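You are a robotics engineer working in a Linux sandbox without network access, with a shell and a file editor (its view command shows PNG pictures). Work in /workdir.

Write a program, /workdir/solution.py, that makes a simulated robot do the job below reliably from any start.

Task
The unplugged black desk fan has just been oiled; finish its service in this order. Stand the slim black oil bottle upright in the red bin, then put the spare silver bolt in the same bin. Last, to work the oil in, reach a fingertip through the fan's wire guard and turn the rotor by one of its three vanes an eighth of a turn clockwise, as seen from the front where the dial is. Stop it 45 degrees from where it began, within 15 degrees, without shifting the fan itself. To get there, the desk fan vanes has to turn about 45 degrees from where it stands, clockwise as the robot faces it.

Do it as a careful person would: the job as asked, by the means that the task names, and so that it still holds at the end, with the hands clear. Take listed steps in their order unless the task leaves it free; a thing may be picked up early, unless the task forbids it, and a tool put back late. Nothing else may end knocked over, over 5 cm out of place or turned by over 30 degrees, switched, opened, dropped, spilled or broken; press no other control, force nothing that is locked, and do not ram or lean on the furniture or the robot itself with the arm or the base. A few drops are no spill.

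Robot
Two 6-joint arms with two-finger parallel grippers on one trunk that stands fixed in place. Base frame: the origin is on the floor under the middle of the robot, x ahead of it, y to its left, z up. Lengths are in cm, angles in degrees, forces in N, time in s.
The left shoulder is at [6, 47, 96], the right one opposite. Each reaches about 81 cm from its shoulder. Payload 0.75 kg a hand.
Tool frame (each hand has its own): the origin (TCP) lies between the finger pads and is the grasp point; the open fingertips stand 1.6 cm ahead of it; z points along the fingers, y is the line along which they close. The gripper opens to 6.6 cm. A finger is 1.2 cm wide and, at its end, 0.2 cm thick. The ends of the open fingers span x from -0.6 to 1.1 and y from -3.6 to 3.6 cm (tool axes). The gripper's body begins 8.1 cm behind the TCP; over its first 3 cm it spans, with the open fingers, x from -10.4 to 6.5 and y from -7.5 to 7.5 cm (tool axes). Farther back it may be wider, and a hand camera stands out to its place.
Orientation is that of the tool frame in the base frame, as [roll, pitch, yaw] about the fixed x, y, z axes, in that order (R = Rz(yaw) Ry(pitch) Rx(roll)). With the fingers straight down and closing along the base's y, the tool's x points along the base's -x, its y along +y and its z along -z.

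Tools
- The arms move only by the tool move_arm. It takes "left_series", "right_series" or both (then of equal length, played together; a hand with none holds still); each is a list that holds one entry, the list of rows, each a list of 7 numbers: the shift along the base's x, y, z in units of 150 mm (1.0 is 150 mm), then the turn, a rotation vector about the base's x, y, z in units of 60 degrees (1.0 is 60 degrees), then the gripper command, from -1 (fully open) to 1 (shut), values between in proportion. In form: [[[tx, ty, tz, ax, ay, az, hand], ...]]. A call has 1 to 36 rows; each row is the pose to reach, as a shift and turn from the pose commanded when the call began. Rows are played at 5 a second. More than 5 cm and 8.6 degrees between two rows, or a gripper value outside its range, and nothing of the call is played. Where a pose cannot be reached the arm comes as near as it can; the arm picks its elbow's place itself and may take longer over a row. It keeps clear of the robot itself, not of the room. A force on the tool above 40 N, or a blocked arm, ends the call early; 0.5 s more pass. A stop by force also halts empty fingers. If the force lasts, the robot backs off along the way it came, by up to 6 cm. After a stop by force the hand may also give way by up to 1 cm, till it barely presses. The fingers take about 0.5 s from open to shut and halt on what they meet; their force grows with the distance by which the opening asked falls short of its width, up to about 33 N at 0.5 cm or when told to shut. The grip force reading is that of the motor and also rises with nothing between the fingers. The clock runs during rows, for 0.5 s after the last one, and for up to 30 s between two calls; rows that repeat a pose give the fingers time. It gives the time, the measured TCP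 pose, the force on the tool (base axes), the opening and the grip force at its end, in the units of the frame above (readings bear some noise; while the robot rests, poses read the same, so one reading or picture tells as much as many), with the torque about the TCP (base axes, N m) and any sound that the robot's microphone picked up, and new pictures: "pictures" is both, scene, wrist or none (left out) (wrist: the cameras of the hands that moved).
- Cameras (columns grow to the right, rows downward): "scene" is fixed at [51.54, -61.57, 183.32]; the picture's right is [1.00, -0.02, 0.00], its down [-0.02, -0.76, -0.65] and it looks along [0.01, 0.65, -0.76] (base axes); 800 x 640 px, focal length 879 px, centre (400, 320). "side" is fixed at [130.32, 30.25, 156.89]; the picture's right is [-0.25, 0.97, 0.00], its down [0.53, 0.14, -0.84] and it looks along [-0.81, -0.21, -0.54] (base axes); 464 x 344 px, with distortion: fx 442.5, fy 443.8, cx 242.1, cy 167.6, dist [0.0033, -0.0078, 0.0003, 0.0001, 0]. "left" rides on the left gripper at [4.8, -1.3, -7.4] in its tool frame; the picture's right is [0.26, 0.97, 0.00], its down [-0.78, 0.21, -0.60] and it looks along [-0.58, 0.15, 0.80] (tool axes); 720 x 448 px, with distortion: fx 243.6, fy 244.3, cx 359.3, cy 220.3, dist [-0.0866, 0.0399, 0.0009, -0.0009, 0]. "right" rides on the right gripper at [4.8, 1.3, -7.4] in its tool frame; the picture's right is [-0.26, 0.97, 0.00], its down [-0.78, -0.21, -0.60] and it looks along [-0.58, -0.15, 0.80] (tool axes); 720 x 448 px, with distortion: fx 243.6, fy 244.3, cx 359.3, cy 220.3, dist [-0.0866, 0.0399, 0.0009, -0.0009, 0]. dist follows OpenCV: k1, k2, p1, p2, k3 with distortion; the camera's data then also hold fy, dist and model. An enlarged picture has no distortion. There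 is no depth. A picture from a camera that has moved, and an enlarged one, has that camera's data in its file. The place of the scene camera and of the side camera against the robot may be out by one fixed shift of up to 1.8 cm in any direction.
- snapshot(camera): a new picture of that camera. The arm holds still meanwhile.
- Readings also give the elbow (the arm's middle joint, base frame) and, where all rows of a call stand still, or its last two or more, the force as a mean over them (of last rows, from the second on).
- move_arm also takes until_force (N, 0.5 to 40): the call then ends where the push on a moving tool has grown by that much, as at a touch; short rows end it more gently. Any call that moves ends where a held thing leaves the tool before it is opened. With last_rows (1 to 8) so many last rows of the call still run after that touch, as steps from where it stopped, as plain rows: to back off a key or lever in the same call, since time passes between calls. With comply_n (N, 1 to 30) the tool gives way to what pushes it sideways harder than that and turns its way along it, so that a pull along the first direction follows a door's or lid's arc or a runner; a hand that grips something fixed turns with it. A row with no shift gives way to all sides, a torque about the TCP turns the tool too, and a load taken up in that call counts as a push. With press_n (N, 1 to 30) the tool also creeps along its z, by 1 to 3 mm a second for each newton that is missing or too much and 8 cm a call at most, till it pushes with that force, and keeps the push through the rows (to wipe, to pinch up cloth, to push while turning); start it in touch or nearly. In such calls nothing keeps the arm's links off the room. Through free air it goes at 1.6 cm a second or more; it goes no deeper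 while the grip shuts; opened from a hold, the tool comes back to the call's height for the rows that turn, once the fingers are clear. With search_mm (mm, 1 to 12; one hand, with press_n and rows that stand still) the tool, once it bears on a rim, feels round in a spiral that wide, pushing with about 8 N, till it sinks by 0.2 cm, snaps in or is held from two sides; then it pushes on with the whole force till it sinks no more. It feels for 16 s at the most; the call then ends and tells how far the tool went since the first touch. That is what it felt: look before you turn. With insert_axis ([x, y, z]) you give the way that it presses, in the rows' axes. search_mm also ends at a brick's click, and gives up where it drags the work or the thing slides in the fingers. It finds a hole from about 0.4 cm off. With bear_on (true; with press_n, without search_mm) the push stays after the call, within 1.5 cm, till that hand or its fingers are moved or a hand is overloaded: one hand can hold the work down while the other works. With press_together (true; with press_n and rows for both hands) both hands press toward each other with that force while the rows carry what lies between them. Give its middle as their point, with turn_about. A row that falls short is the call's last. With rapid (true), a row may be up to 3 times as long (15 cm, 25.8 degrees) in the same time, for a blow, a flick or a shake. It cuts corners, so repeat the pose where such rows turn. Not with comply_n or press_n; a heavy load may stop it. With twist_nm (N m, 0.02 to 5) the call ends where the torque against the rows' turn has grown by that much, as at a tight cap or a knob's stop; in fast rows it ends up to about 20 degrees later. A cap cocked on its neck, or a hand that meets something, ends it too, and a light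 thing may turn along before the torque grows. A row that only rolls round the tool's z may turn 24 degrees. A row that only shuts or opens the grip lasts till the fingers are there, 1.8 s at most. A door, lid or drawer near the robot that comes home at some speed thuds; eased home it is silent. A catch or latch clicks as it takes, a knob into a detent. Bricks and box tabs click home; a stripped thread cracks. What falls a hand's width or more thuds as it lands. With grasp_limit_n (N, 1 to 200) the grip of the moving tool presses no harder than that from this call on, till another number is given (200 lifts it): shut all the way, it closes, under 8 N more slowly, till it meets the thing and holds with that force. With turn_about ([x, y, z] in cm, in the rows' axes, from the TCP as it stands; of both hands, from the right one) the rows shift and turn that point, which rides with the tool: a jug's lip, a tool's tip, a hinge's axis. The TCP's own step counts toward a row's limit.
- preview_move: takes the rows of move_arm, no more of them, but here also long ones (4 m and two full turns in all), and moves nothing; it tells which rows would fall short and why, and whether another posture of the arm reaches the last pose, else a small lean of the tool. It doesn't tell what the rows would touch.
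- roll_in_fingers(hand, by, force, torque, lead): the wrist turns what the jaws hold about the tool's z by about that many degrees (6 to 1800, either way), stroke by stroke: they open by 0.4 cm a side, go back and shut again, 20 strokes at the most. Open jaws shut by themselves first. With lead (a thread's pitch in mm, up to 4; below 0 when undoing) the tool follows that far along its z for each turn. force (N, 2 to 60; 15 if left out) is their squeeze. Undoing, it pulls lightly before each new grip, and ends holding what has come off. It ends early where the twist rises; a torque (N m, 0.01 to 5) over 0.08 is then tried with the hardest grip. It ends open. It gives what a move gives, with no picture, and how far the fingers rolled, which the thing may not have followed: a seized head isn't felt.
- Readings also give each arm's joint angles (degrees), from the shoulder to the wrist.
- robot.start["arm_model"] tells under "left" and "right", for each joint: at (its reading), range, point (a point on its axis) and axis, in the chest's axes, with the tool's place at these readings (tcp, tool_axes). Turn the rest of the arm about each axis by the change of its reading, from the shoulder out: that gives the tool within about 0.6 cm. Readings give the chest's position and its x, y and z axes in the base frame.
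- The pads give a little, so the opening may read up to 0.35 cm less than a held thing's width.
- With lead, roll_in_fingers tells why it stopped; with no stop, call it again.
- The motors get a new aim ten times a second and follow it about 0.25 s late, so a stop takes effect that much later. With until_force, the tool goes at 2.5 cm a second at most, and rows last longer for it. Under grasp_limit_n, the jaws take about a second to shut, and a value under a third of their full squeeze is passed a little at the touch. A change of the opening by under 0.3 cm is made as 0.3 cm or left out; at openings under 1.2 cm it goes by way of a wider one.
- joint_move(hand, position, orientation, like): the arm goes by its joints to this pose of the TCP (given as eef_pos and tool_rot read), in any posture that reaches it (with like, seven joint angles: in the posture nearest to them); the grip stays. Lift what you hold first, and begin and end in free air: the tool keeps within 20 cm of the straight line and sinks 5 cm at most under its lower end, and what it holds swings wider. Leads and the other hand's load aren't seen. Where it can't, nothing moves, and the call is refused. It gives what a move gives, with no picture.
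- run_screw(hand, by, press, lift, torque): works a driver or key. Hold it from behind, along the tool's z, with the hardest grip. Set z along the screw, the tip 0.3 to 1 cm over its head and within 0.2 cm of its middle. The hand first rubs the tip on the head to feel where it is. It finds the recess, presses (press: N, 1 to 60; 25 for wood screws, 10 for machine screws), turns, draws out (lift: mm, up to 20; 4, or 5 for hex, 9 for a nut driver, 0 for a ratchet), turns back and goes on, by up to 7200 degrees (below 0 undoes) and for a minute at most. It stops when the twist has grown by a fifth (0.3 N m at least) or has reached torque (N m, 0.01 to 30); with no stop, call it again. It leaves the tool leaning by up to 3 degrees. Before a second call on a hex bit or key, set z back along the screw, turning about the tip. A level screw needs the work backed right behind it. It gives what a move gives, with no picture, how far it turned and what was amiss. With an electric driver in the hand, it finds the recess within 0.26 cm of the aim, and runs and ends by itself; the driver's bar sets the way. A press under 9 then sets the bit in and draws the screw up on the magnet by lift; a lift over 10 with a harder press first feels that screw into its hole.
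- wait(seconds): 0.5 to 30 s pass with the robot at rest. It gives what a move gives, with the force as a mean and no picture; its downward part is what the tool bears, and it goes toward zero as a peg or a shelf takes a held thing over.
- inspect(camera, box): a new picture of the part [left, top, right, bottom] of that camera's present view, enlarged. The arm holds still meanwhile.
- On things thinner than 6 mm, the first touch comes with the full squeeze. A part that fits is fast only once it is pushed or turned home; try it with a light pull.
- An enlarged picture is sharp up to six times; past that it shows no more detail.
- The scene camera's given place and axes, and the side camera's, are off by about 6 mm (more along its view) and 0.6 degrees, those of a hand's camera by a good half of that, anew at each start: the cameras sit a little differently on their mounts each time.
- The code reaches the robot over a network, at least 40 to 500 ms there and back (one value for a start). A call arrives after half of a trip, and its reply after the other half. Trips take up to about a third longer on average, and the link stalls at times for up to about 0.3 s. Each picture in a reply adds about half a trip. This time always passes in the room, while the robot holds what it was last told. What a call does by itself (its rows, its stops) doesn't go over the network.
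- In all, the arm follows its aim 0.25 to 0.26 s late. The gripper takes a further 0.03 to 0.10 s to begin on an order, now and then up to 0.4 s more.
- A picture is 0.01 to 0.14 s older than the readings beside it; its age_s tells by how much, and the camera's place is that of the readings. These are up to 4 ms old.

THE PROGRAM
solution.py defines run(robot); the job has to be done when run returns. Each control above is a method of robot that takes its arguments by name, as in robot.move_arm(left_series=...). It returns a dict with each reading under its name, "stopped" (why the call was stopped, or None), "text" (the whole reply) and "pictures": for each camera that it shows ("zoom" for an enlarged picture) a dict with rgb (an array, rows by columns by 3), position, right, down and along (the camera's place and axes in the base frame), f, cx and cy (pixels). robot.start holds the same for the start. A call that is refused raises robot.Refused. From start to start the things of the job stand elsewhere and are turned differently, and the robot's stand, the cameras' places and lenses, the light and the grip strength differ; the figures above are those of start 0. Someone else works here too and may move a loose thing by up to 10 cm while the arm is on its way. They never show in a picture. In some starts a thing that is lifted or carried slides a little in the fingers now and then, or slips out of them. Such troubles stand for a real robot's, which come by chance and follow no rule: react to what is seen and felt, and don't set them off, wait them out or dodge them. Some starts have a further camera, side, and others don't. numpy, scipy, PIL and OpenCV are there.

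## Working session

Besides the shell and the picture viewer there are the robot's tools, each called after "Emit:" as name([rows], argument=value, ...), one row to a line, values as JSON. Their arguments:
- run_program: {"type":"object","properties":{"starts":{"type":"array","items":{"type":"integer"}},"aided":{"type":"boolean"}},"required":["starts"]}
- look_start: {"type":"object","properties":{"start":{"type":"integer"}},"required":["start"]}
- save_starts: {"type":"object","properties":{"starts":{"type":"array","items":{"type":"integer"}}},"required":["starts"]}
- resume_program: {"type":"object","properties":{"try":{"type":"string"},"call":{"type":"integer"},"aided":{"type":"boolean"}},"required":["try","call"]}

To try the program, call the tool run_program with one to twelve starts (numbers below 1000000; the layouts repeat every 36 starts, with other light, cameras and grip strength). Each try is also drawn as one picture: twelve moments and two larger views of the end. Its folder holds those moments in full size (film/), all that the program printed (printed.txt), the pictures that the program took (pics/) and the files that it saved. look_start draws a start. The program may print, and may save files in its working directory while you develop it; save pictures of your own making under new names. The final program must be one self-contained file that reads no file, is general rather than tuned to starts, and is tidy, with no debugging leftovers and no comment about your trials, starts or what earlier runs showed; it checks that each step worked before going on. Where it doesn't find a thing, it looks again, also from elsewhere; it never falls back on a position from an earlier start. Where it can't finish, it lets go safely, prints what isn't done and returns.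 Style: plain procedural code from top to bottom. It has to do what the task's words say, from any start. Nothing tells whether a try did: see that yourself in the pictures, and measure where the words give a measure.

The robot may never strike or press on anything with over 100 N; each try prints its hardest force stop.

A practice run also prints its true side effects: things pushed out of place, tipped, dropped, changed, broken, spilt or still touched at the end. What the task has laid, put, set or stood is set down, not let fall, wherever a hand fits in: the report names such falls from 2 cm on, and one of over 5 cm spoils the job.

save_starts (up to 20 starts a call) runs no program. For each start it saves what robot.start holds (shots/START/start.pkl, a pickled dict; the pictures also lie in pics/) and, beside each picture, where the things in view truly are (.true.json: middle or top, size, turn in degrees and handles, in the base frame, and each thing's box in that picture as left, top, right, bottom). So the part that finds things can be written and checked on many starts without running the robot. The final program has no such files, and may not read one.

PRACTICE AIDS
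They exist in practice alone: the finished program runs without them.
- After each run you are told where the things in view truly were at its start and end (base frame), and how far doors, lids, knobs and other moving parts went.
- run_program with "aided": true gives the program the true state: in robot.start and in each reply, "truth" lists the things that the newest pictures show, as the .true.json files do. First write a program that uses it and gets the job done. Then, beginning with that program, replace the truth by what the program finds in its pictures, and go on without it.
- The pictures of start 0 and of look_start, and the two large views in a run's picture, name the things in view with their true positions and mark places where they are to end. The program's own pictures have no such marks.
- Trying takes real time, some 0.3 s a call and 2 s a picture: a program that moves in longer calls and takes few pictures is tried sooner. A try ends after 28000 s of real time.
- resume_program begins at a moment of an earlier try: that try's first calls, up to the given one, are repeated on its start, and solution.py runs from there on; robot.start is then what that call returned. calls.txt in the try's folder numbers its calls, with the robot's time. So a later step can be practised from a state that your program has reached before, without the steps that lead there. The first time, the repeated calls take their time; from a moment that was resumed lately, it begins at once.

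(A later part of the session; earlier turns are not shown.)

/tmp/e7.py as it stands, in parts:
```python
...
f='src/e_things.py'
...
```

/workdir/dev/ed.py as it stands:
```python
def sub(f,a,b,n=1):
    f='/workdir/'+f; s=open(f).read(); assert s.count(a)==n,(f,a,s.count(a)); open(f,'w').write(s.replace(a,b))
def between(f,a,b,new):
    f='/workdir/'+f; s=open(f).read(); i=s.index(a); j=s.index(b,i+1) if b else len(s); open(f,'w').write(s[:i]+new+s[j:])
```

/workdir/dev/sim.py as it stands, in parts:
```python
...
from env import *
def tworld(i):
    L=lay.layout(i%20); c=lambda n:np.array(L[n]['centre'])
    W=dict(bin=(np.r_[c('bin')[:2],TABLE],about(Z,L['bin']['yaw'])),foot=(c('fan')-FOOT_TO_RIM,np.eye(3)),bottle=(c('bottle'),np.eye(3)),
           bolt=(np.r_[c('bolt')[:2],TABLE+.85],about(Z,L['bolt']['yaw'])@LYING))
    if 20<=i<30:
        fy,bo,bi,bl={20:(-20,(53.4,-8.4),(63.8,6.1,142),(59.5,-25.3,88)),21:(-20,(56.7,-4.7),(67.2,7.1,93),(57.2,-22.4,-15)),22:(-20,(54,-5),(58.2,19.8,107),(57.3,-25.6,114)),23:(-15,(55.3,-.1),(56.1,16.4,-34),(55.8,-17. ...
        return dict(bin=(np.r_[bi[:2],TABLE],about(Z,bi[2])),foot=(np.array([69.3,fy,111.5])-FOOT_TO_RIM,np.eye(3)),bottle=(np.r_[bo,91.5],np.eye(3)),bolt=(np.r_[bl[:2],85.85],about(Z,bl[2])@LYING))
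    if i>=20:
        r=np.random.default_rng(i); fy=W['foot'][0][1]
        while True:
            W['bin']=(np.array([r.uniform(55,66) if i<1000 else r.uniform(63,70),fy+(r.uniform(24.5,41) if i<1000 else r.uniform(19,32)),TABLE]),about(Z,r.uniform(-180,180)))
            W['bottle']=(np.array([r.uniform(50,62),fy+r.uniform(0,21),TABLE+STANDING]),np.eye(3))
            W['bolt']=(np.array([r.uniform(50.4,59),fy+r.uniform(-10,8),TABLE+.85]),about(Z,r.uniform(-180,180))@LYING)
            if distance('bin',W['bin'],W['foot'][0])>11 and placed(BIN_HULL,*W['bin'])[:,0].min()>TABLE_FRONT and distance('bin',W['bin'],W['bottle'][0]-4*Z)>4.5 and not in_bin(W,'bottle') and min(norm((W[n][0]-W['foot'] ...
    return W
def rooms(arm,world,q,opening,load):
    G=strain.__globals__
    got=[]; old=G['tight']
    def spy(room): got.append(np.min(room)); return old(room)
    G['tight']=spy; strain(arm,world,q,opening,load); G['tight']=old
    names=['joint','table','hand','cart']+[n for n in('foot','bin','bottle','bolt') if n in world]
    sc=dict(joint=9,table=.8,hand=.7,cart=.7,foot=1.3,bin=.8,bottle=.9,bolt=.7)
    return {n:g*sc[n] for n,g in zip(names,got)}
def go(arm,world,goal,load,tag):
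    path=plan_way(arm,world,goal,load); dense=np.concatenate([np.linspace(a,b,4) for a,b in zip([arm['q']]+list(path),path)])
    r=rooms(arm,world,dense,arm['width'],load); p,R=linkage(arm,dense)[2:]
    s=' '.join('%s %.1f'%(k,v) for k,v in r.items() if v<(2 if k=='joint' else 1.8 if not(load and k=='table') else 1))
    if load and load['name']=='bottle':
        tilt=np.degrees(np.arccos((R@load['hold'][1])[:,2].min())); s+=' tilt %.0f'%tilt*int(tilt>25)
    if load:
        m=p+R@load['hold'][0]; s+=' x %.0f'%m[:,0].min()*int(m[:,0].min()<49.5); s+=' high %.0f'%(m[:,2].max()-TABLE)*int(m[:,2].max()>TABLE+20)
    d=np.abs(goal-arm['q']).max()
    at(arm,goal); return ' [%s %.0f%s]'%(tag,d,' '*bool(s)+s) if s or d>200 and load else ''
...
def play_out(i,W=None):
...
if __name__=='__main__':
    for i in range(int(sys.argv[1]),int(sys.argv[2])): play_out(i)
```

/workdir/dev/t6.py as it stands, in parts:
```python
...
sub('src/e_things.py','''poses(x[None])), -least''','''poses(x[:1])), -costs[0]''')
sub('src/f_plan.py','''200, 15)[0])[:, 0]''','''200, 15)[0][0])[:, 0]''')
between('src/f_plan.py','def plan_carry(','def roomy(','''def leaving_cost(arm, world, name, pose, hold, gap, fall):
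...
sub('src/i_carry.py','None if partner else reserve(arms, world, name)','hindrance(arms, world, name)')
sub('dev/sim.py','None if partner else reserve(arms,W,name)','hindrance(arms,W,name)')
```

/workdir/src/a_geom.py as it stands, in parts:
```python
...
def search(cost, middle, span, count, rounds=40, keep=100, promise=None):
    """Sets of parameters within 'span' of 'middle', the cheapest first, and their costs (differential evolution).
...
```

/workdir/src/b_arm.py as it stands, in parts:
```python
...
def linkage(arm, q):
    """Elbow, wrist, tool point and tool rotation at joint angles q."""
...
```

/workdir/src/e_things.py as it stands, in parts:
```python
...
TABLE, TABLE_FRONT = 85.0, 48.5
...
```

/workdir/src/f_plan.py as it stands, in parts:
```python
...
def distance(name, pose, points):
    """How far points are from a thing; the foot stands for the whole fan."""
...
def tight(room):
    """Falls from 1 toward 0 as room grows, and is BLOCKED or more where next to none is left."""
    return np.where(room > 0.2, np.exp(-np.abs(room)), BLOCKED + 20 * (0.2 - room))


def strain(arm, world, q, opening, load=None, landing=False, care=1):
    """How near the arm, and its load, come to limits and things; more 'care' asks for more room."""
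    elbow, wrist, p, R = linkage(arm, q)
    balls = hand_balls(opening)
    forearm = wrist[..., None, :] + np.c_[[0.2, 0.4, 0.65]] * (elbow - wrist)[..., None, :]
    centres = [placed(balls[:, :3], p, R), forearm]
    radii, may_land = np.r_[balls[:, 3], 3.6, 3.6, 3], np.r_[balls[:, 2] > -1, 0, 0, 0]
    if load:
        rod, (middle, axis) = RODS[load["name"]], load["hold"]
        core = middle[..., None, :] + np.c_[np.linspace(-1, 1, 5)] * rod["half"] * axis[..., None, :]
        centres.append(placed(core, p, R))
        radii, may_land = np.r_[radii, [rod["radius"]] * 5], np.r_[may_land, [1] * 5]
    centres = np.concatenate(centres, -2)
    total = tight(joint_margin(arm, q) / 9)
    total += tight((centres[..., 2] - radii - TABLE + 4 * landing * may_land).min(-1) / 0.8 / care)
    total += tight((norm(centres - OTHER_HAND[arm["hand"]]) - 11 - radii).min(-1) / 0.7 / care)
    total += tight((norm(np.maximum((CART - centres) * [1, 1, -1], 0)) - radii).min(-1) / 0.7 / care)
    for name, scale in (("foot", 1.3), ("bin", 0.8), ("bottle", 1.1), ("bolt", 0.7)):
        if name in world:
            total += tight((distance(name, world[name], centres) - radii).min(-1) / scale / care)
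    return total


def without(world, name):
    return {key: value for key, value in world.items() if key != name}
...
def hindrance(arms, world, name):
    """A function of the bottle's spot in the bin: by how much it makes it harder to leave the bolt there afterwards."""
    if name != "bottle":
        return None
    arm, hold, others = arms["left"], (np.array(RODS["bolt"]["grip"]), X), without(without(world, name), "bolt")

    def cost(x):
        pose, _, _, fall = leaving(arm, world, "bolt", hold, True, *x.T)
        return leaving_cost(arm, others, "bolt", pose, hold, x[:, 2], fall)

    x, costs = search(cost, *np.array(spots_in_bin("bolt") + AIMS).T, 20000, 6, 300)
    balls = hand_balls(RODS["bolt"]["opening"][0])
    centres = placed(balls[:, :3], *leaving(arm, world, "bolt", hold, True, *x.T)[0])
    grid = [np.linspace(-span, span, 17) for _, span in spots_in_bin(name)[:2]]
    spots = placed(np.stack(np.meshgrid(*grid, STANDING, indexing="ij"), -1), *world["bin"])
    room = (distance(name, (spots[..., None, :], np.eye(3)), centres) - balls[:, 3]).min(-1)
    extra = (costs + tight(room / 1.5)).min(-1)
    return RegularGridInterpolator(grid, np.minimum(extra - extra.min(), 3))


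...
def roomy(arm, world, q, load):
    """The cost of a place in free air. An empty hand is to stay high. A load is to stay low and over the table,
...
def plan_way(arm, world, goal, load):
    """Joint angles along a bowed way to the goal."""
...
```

```bash
ls /tmp/bash_jobs.1000/188823057687; cat /tmp/s0.txt /tmp/s1.txt
```

```text
pid
stderr
stdout
waiter
0 [66. 21.] 120 f-15 bott:l 0.9 a0.7 / 0.5 @4,2 | bolt:r> 1.8 a0.6 / 0.8 | bolt:l 1.5 a-1.2 / 1.1 b2.0
1 [55. 13.] 121 f-20 bott:r 1.2 a0.7 / 0.9 @-3,-5 | bolt:r> 1.7 a-0.9 / 1.2 | bolt:l 1.4 a-1.2 / 0.6 b2.0
2 [61. 18.] 135 f-20 bott:r> 1.4 a-0.3 / 0.4 | bott:l 1.0 a0.7 / 0.7 @6,2 | bolt:r> 1.3 a0.6 / 0.8 | bolt:l 0.9 a0.6 / 0.5 b2.2
3 [57. 13.] 113 f-25 bott:r> 1.3 a-0.3 / 0.5 | bott:l 1.0 a0.7 / 0.6 @5,1 | bolt:r> 1.6 a-0.8 / 1.2 | bolt:l 1.3 a-1.2 / 0.6 [carry 21 bottle 1.5] b1.5
4 [61. 10.] 118 f-15 bott:r 1.2 a0.7 / 0.9 @-3,-5 | bolt:r> 2.5 a0.3 / 1.1 | bolt:l 1.9 a-0.7 / 1.0 b2.4
5 [58.  6.] 71 f-25 bott:r 1.2 a0.7 / 0.9 @3,-4 | bolt:r> 2.4 a-0.0 / 1.6 | bolt:l 2.1 a0.6 / 0.9 [carry 27 bin 1.4 bottle 1.7] b1.7
6 [60. 16.] 149 f-20 bott:r> 1.2 a-0.3 / 0.4 | bott:l 0.9 a0.7 / 0.6 @-1,-5 | bolt:r> 1.6 a0.6 / 0.9 | bolt:l 1.2 a0.6 / 0.7 [carry 26 bin 1.7 bottle 1.4] b1.6
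7 [55.  8.] 134 f-20 bott:r 1.2 a-0.3 / 1.0 @-3,-4 | bolt:r> 2.3 a-1.1 / 1.6 | bolt:l 2.0 a-1.2 / 0.9 b1.5
8 [60.  5.] 5 f-20 bott:l 0.9 a0.4 / 0.6 [carry 19  high 21] @-2,-3 | bolt:r> 2.7 a-1.0 / 1.2 | bolt:l 2.3 a-1.2 / 1.7 f2.1 [carry 119 bin 0.4 bottle 1.4] b1.9
9 [56. 16.] 146 f-20 bott:r> 1.3 a-0.3 / 0.4 | bott:l 1.0 a-0.2 / 0.7 @2,4 | bolt:r> 1.9 a-0.3 / 1.0 | bolt:l 1.4 a0.6 / 0.8 b1.5
10 [66. 13.] 101 f-20 bott:r> 1.8 a-0.3 / 0.4 | bott:l 1.4 a0.6 / 1.1 @5,3 | bolt:r> 1.8 a-1.2 / 0.8 | bolt:l 1.5 a0.3 / 1.2 b2.4
11 [66. 19.] 172 f-15 bott:r> 1.3 a-0.3 / 0.4 | bott:l 1.0 a0.7 / 0.7 @2,-6 | bolt:r> 1.8 a0.6 / 0.8 | bolt:l 1.2 a-0.6 / 0.9 b2.7
12 [63. 20.] 169 f-20 bott:l 1.0 a0.7 / 0.7 @2,-6 | bolt:r> 1.3 a-1.2 / 0.8 | bolt:l 1.0 a-0.9 / 0.7 b2.2
13 [61.  5.] 102 f-20 bott:r 1.4 a0.3 / 1.2 @-4,-4 | bolt:r> 3.0 a-0.2 / 1.4 | bolt:l 2.7 a-1.2 / 1.9 f2.1 [carry 119  high 21] b2.1
14 [66.  9.] 93 f-20 bott:l 1.0 a0.7 / 0.7 @4,3 [home 97 cart 1.6] | bolt:r> 2.4 a-1.2 / 0.9 | bolt:l 2.2 a0.6 / 1.8 f2.0 b3.1
20 [64.  6.] 142 f-20 bott:r 1.4 a0.5 / 1.0 [carry 57 foot 1.4] @-1,-6 | bolt:r> 2.7 a-1.2 [to 107 foot 0.7] / 1.1 | bolt:l 2.4 a-1.2 / 1.9 f2.2 [carry 142 bin 0.4] b4.0
21 [67.  7.] 93 f-20 bott:l 1.9 a0.5 / 1.2 @-5,-3 | bolt:r> 3.1 a-1.2 / 0.8 | bolt:l 2.8 a-1.2 / 2.4 f2.1 b1.2
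22 [58. 20.] 107 f-20 bott:l 1.1 a0.5 / 0.7 @4,3 | bolt:r> 1.4 a0.4 / 0.9 | bolt:l 1.0 a0.6 / 0.6 [carry 29 bottle 1.5] b1.5
23 [56. 16.] 146 f-15 bott:l 0.9 a-0.1 / 0.7 @2,4 | bolt:r> 1.6 a0.6 / 0.9 | bolt:l 1.2 a0.6 / 0.7 [carry 37 bottle 1.3] b1.3
24 [56.  5.] 78 f-20 bott:r 1.2 a0.7 / 0.9 @4,-4 | bolt:r 2.2 a-1.2 / 2.0 f1.9 [carry 40 joint 1.8] b3.3
25 [61. 11.] 155 f-20 bott:l 1.2 a0.7 / 0.8 @0,-6 | bolt:r> 1.7 a0.6 / 1.1 | bolt:l 1.4 a0.6 / 0.8 b2.8
26 [55.  5.] 143 f-25 bott:r 0.9 a-0.3 / 0.8 @-2,-4 | bolt:r> 3.4 a-1.2 / 2.3 | bolt:l 2.8 a-1.2 / 0.9 [carry 67  high 21] b1.5
27 [62. 18.] 8 f-20 bott:r> 1.2 a-0.3 / 0.4 | bott:l 0.9 a0.7 / 0.5 @-1,-5 | bolt:r> 1.5 a-1.2 / 0.8 | bolt:l 1.2 a-1.2 / 0.9 [carry 108 bottle 0.9] b1.2
28 [61. 20.] 49 f-20 bott:l 1.3 a0.7 / 0.8 @2,-6 | bolt:r> 1.2 a-1.1 / 0.8 | bolt:l 0.9 a-1.2 / 0.5 b2.0
29 [55.  3.] 174 f-25 bott:r 0.7 a0.1 / 0.5 @0,-5 | bolt:r 2.9 a-1.2 / 2.6 f2.1 [carry 171 bottle 0.3] b0.9
1000 [67. 12.] 170 f-15 bott:l 1.2 a0.7 / 0.8 @4,5 [home 66 cart 1.0] | bolt:r> 3.0 a-1.2 / 0.8 | bolt:l 1.8 a-1.1 / 1.4 [carry 36 joint 1.8] b1.7
1001 [66. 11.] 23 f-20 bott:r> 1.5 a-0.3 / 0.4 | bott:l 1.2 a0.7 / 0.9 @-1,-5 | bolt:r> 2.2 a0.6 / 0.9 | bolt:l 1.9 a-1.2 / 1.6 f1.9 b2.3
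1002 [66.  4.] 89 f-20 bott:r> 1.8 a-0.3 / 0.5 | bott:l 1.5 a0.6 / 1.1 @1,3 | bolt:r> 3.3 a0.6 / 0.9 | bolt:l 3.0 a-1.2 / 2.4 f2.1 b1.1
1003 [70.  3.] 78 f-25 bott:r 1.7 a0.3 / 1.4 [carry 73 joint 1.8] @-6,-2 | bolt:r> 3.8 a0.6 / 0.8 | bolt:l 3.5 a-1.2 / 3.2 f2.7 [carry 146 joint 1.8] b1.5
1004 [63.  6.] 50 f-15 bott:l 1.4 a0.7 / 0.9 @1,-3 | bolt:r> 2.6 a-1.2 / 1.0 | bolt:l 2.4 a-1.2 / 1.8 f2.2 b2.4
1005 [64.  6.] 103 f-25 bott:r 1.4 a0.7 / 1.1 @-4,-4 | bolt:r> 3.1 a-1.1 / 1.0 | bolt:l 2.8 a-1.2 / 1.9 f2.1 [carry 123 bin 0.4 bottle 1.5] b2.4
1006 [65.  7.] 107 f-20 bott:l 1.0 a0.7 / 0.5 @2,3 | bolt:r> 2.9 a-1.2 / 0.8 | bolt:l 2.5 a-1.2 / 1.9 f2.0 b2.8
```

```bash
kill -- -$(cat /tmp/bash_jobs.1000/188823057687/pid); cd /workdir; cd dev; python3 - <<'EOF'
from ed import *
sub('dev/sim.py',"    path=plan_way(arm,world,goal,load);","    DUMP.append((dict(arm),dict(world),goal,load,tag)); path=plan_way(arm,world,goal,load);")
sub('dev/sim.py',"def tworld(i):","DUMP=[]\ndef tworld(i):")
sub('dev/sim.py',"    for i in range(int(sys.argv[1]),int(sys.argv[2])): play_out(i)","""    for i in (eval(sys.argv[1]) if len(sys.argv)==2 else range(int(sys.argv[1]),int(sys.argv[2]))):
        DUMP.clear(); play_out(i); pickle.dump(DUMP,open('/tmp/ways_%d.pkl'%i,'wb'))""")
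EOF
export OMP_NUM_THREADS=1 OPENBLAS_NUM_THREADS=1; (timeout 570 python3 sim.py "[8,20,27,15,16,17]" > /tmp/s0.txt 2>&1 &  timeout 570 python3 sim.py "[29,1005,13,18,19,26]" > /tmp/s1.txt 2>&1; wait); cat /tmp/s0.txt /tmp/s1.txt
```

```text
8 [60.  5.] 5 f-20 bott:l 0.9 a0.4 / 0.6 [carry 19  high 21] @-2,-3 | bolt:r> 2.7 a-1.0 / 1.2 | bolt:l 2.3 a-1.2 / 1.7 f2.1 [carry 119 bin 0.4 bottle 1.4] b1.9
20 [64.  6.] 142 f-20 bott:r 1.4 a0.5 / 1.0 [carry 57 foot 1.4] @-1,-6 | bolt:r> 2.7 a-1.2 [to 107 foot 0.7] / 1.1 | bolt:l 2.4 a-1.2 / 1.9 f2.2 [carry 142 bin 0.4] b4.0
27 [62. 18.] 8 f-20 bott:r> 1.2 a-0.3 / 0.4 | bott:l 0.9 a0.7 / 0.5 @-1,-5 | bolt:r> 1.5 a-1.2 / 0.8 | bolt:l 1.2 a-1.2 / 0.9 [carry 108 bottle 0.9] b1.2
15 [63. 15.] 3 f-15 bott:r> 1.2 a-0.3 / 0.4 | bott:l 0.9 a-0.3 / 0.7 @1,-3 | bolt:r> 2.0 a-1.2 / 0.8 | bolt:l 1.7 a-0.6 / 1.2 [carry 66 bottle 1.0] b1.0
16 [65. 17.] 151 f-20 bott:l 1.4 a0.7 / 1.0 @0,-6 | bolt:r> 2.3 a-0.9 / 0.8 | bolt:l 2.0 a-1.2 / 1.6 f2.0 b1.9
17 [58. 10.] 96 f-20 bott:r> 1.2 a-0.3 / 0.5 | bott:l 0.9 a0.4 / 0.5 @4,-0 | bolt:r> 2.2 a0.4 / 1.3 | bolt:l 1.8 a0.6 / 0.9 [carry 24 bottle 1.0] b1.0
29 [55.  3.] 174 f-25 bott:r 0.7 a0.1 / 0.5 @0,-5 | bolt:r 2.9 a-1.2 / 2.6 f2.1 [carry 171 bottle 0.3] b0.9
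1005 [64.  6.] 103 f-25 bott:r 1.4 a0.7 / 1.1 @-4,-4 | bolt:r> 3.1 a-1.1 / 1.0 | bolt:l 2.8 a-1.2 / 1.9 f2.1 [carry 123 bin 0.4 bottle 1.5] b2.4
13 [61.  5.] 102 f-20 bott:r 1.4 a0.3 / 1.2 @-4,-4 | bolt:r> 3.0 a-0.2 / 1.4 | bolt:l 2.7 a-1.2 / 1.9 f2.1 [carry 119  high 21] b2.1
18 [59. 24.] 102 f-15 bott:l 0.9 a-0.3 / 0.7 @5,0 | bolt:r> 1.6 a-1.2 / 0.8 | bolt:l 0.9 a-0.1 / 0.6 [carry 23 bottle 1.4] b1.4
19 [55. 14.] 109 f-20 bott:r> 1.3 a-0.3 / 0.4 | bott:l 1.0 a-0.3 / 0.7 @5,1 | bolt:r> 1.7 a-0.1 / 1.1 | bolt:l 1.4 a0.6 / 0.7 b1.2
26 [55.  5.] 143 f-25 bott:r 0.9 a-0.3 / 0.8 @-2,-4 | bolt:r> 3.4 a-1.2 / 2.3 | bolt:l 2.8 a-1.2 / 0.9 [carry 67  high 21] b1.5
```

```bash
cd /workdir/dev; python3 - <<'EOF'
from ed import *
between('src/f_plan.py','''    for name, scale in (("foot", 1.3)''','''    return total


def without''','''    for name, weight, scale in (("foot", 1, 1.3), ("bin", 1, 0.8), ("bottle", 2, 1), ("bolt", 1, 0.7)):
        if name in world:
            total += weight * tight((distance(name, world[name], centres) - radii).min(-1) / scale / care)
''')
sub('src/f_plan.py','(costs + tight(room / 1.5))','(costs + 2 * tight(room / 1.2))')
sub('dev/sim.py','bottle=.9','bottle=1')
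EOF
cat > s25.py <<'EOF'
from sim import *
import glob
P=[(f[10:-4],)+c for f in sorted(glob.glob('/tmp/ways_*.pkl')) for c in pickle.load(open(f,'rb'))]
def variant(power,two,count,rounds,n=25):
    def pw(arm, world, goal, load):
        share = np.linspace(0, 1, n)[1:, None, None]
        def path(bow):
            if not two: return arm["q"] + share * (goal - arm["q"]) + 4 * share * (1 - share) * bow
            return arm["q"] + share * (goal - arm["q"]) + 8*share*(1-share)*((1-share)**2*bow[...,:6]+share**2*bow[...,6:])
        def cost(bow):
            return (roomy(arm, world, path(bow), load)**power).mean(0)**(1/power) + 1e-4/(1+two) * (bow ** 2).sum(1)
        span = np.tile(np.minimum(np.abs(goal - arm["q"]).max(), [25, 30, 30, 40, 40, 40]),1+two)
        return path(search(cost, 0*span, span, count, rounds)[0][0])[:, 0]
    return pw
for v in eval(sys.argv[1]):
    pw=variant(*v); t=time.time(); out=[]; H=[]; LEN=[]; TI=[]
    for i,arm,W,goal,load,tag in P:
        if tag=='home': continue
        path=pw(arm,W,goal,load); dense=np.concatenate([np.linspace(a,b,4) for a,b in zip([arm['q']]+list(path),path)])
        r=rooms(arm,W,dense,arm['width'],load); e=rooms(arm,W,dense[[0,-1]],arm['width'],load)
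        out+=['%s%s %s %.1f(%.1f)'%(i,tag[0],k,r[k],e[k]) for k in r if k!='joint' and r[k]<min(1.6,e[k]-.2)]
        p,R=linkage(arm,dense)[2:]; LEN.append(np.abs(np.diff(dense,axis=0)).max(1).sum())
        if load: H.append((p+R@load['hold'][0])[:,2].max()-TABLE)
        if load and load['name']=='bottle': TI.append(np.degrees(np.arccos((R@load['hold'][1])[:,2].min())))
    print(v,'%.1fs'%((time.time()-t)/len(LEN)),'high %.1f %.1f'%(np.mean(H),max(H)),'len %.0f'%np.mean(LEN),'tilt %.0f %.0f'%(np.mean(TI),max(TI)),', '.join(out),flush=True)
EOF
export OMP_NUM_THREADS=1 OPENBLAS_NUM_THREADS=1; (timeout 570 python3 s25.py "[(1,0,200,15),(3,0,200,15),(3,0,400,30)]" > /tmp/s0.txt 2>&1 &  timeout 570 python3 s25.py "[(1,1,400,30),(3,1,400,30)]" > /tmp/s1.txt 2>&1; wait); cat /tmp/s0.txt /tmp/s1.txt
```

```text
(1, 0, 200, 15) 0.4s high 13.1 22.7 len 71 tilt 5 9 1005c bin 0.4(2.8), 20c bin 0.3(2.5), 29c bottle 0.4(2.1), 8c bin 0.3(2.2)
(3, 0, 200, 15) 0.4s high 13.7 23.3 len 71 tilt 4 9 1005c bin 1.2(2.8), 20c bin 0.7(2.5), 29c bottle 1.1(2.1), 8c bin 0.6(2.2)
(3, 0, 400, 30) 0.7s high 13.6 22.9 len 71 tilt 4 7 1005c bin 1.4(2.8), 20c bin 0.4(2.5), 29c bottle 1.1(2.1), 8c bin 0.5(2.2)
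(1, 1, 400, 30) 0.8s high 12.4 21.1 len 74 tilt 6 13 1005c bin 0.4(2.8), 15c bottle 0.7(1.2), 20c bin 0.6(2.5), 26c bin 1.2(3.2), 27c bottle 1.1(1.5), 29c bin 1.3(3.1), 29c bottle -0.2(2.1), 8c bin 0.4(2.2)
(3, 1, 400, 30) 0.7s high 12.9 21.2 len 73 tilt 6 13 20c bin 1.2(2.5), 26c bin 1.5(3.2), 29c bottle -0.5(2.1)
```

```bash
cd /workdir; ls src dev; cat mk.sh
```

```text
dev:
b1.py
b2.py
b3.py
c1.py
c2.py
e1.py
e10.py
e11.py
e12.py
e2.py
e3.py
e4.py
e5.py
e6.py
e7.py
e8.py
e9.py
ed.py
env.py
ev.py
f4.py
f5.py
fake.py
fan1.py
fan2.py
fan3.py
fanX.pkl
fanX3.pkl
fing.pkl
fing1.py
fing2.py
g1.py
g2.py
k1.py
k2.py
k3.py
k4.py
k5.py
k6.py
k7.py
l1.py
l2.py
l3.py
lay.py
lib0.py
look.py
look2.py
models.py
p1.py
p2.py
plot.py
q1.py
q2.py
q3.py
r1.py
r2.py
r3.py
rot.py
s1.py
s2.py
s21.py
s22.py
s23.py
s24.py
s25.py
s3.py
shape.py
sim.py
sv.py
t1.py
t2.py
t3.py
t4.py
t5.py
t6.py
t7.py
t8.py
trace.py
tri.py
v1.py
v2.py
v3.py
vane1.py
vis0.py
w1.py
w2.py
w3.py
w4.py
w5.py
x13.py
x14.py
x15.py
x16.py
x17.py
xlib.py

src:
a_geom.py
b_arm.py
c_cam.py
d_fan.py
e_things.py
f_plan.py
g_look.py
h_true.py
i_carry.py
j_rotor.py
z_run.py
#!/bin/bash
# builds solution.py; with an argument, appends that dev file
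cd /workdir; cat src/[a-z]_*.py $@ > solution.py; python3 -m py_compile solution.py && wc -l solution.py
```

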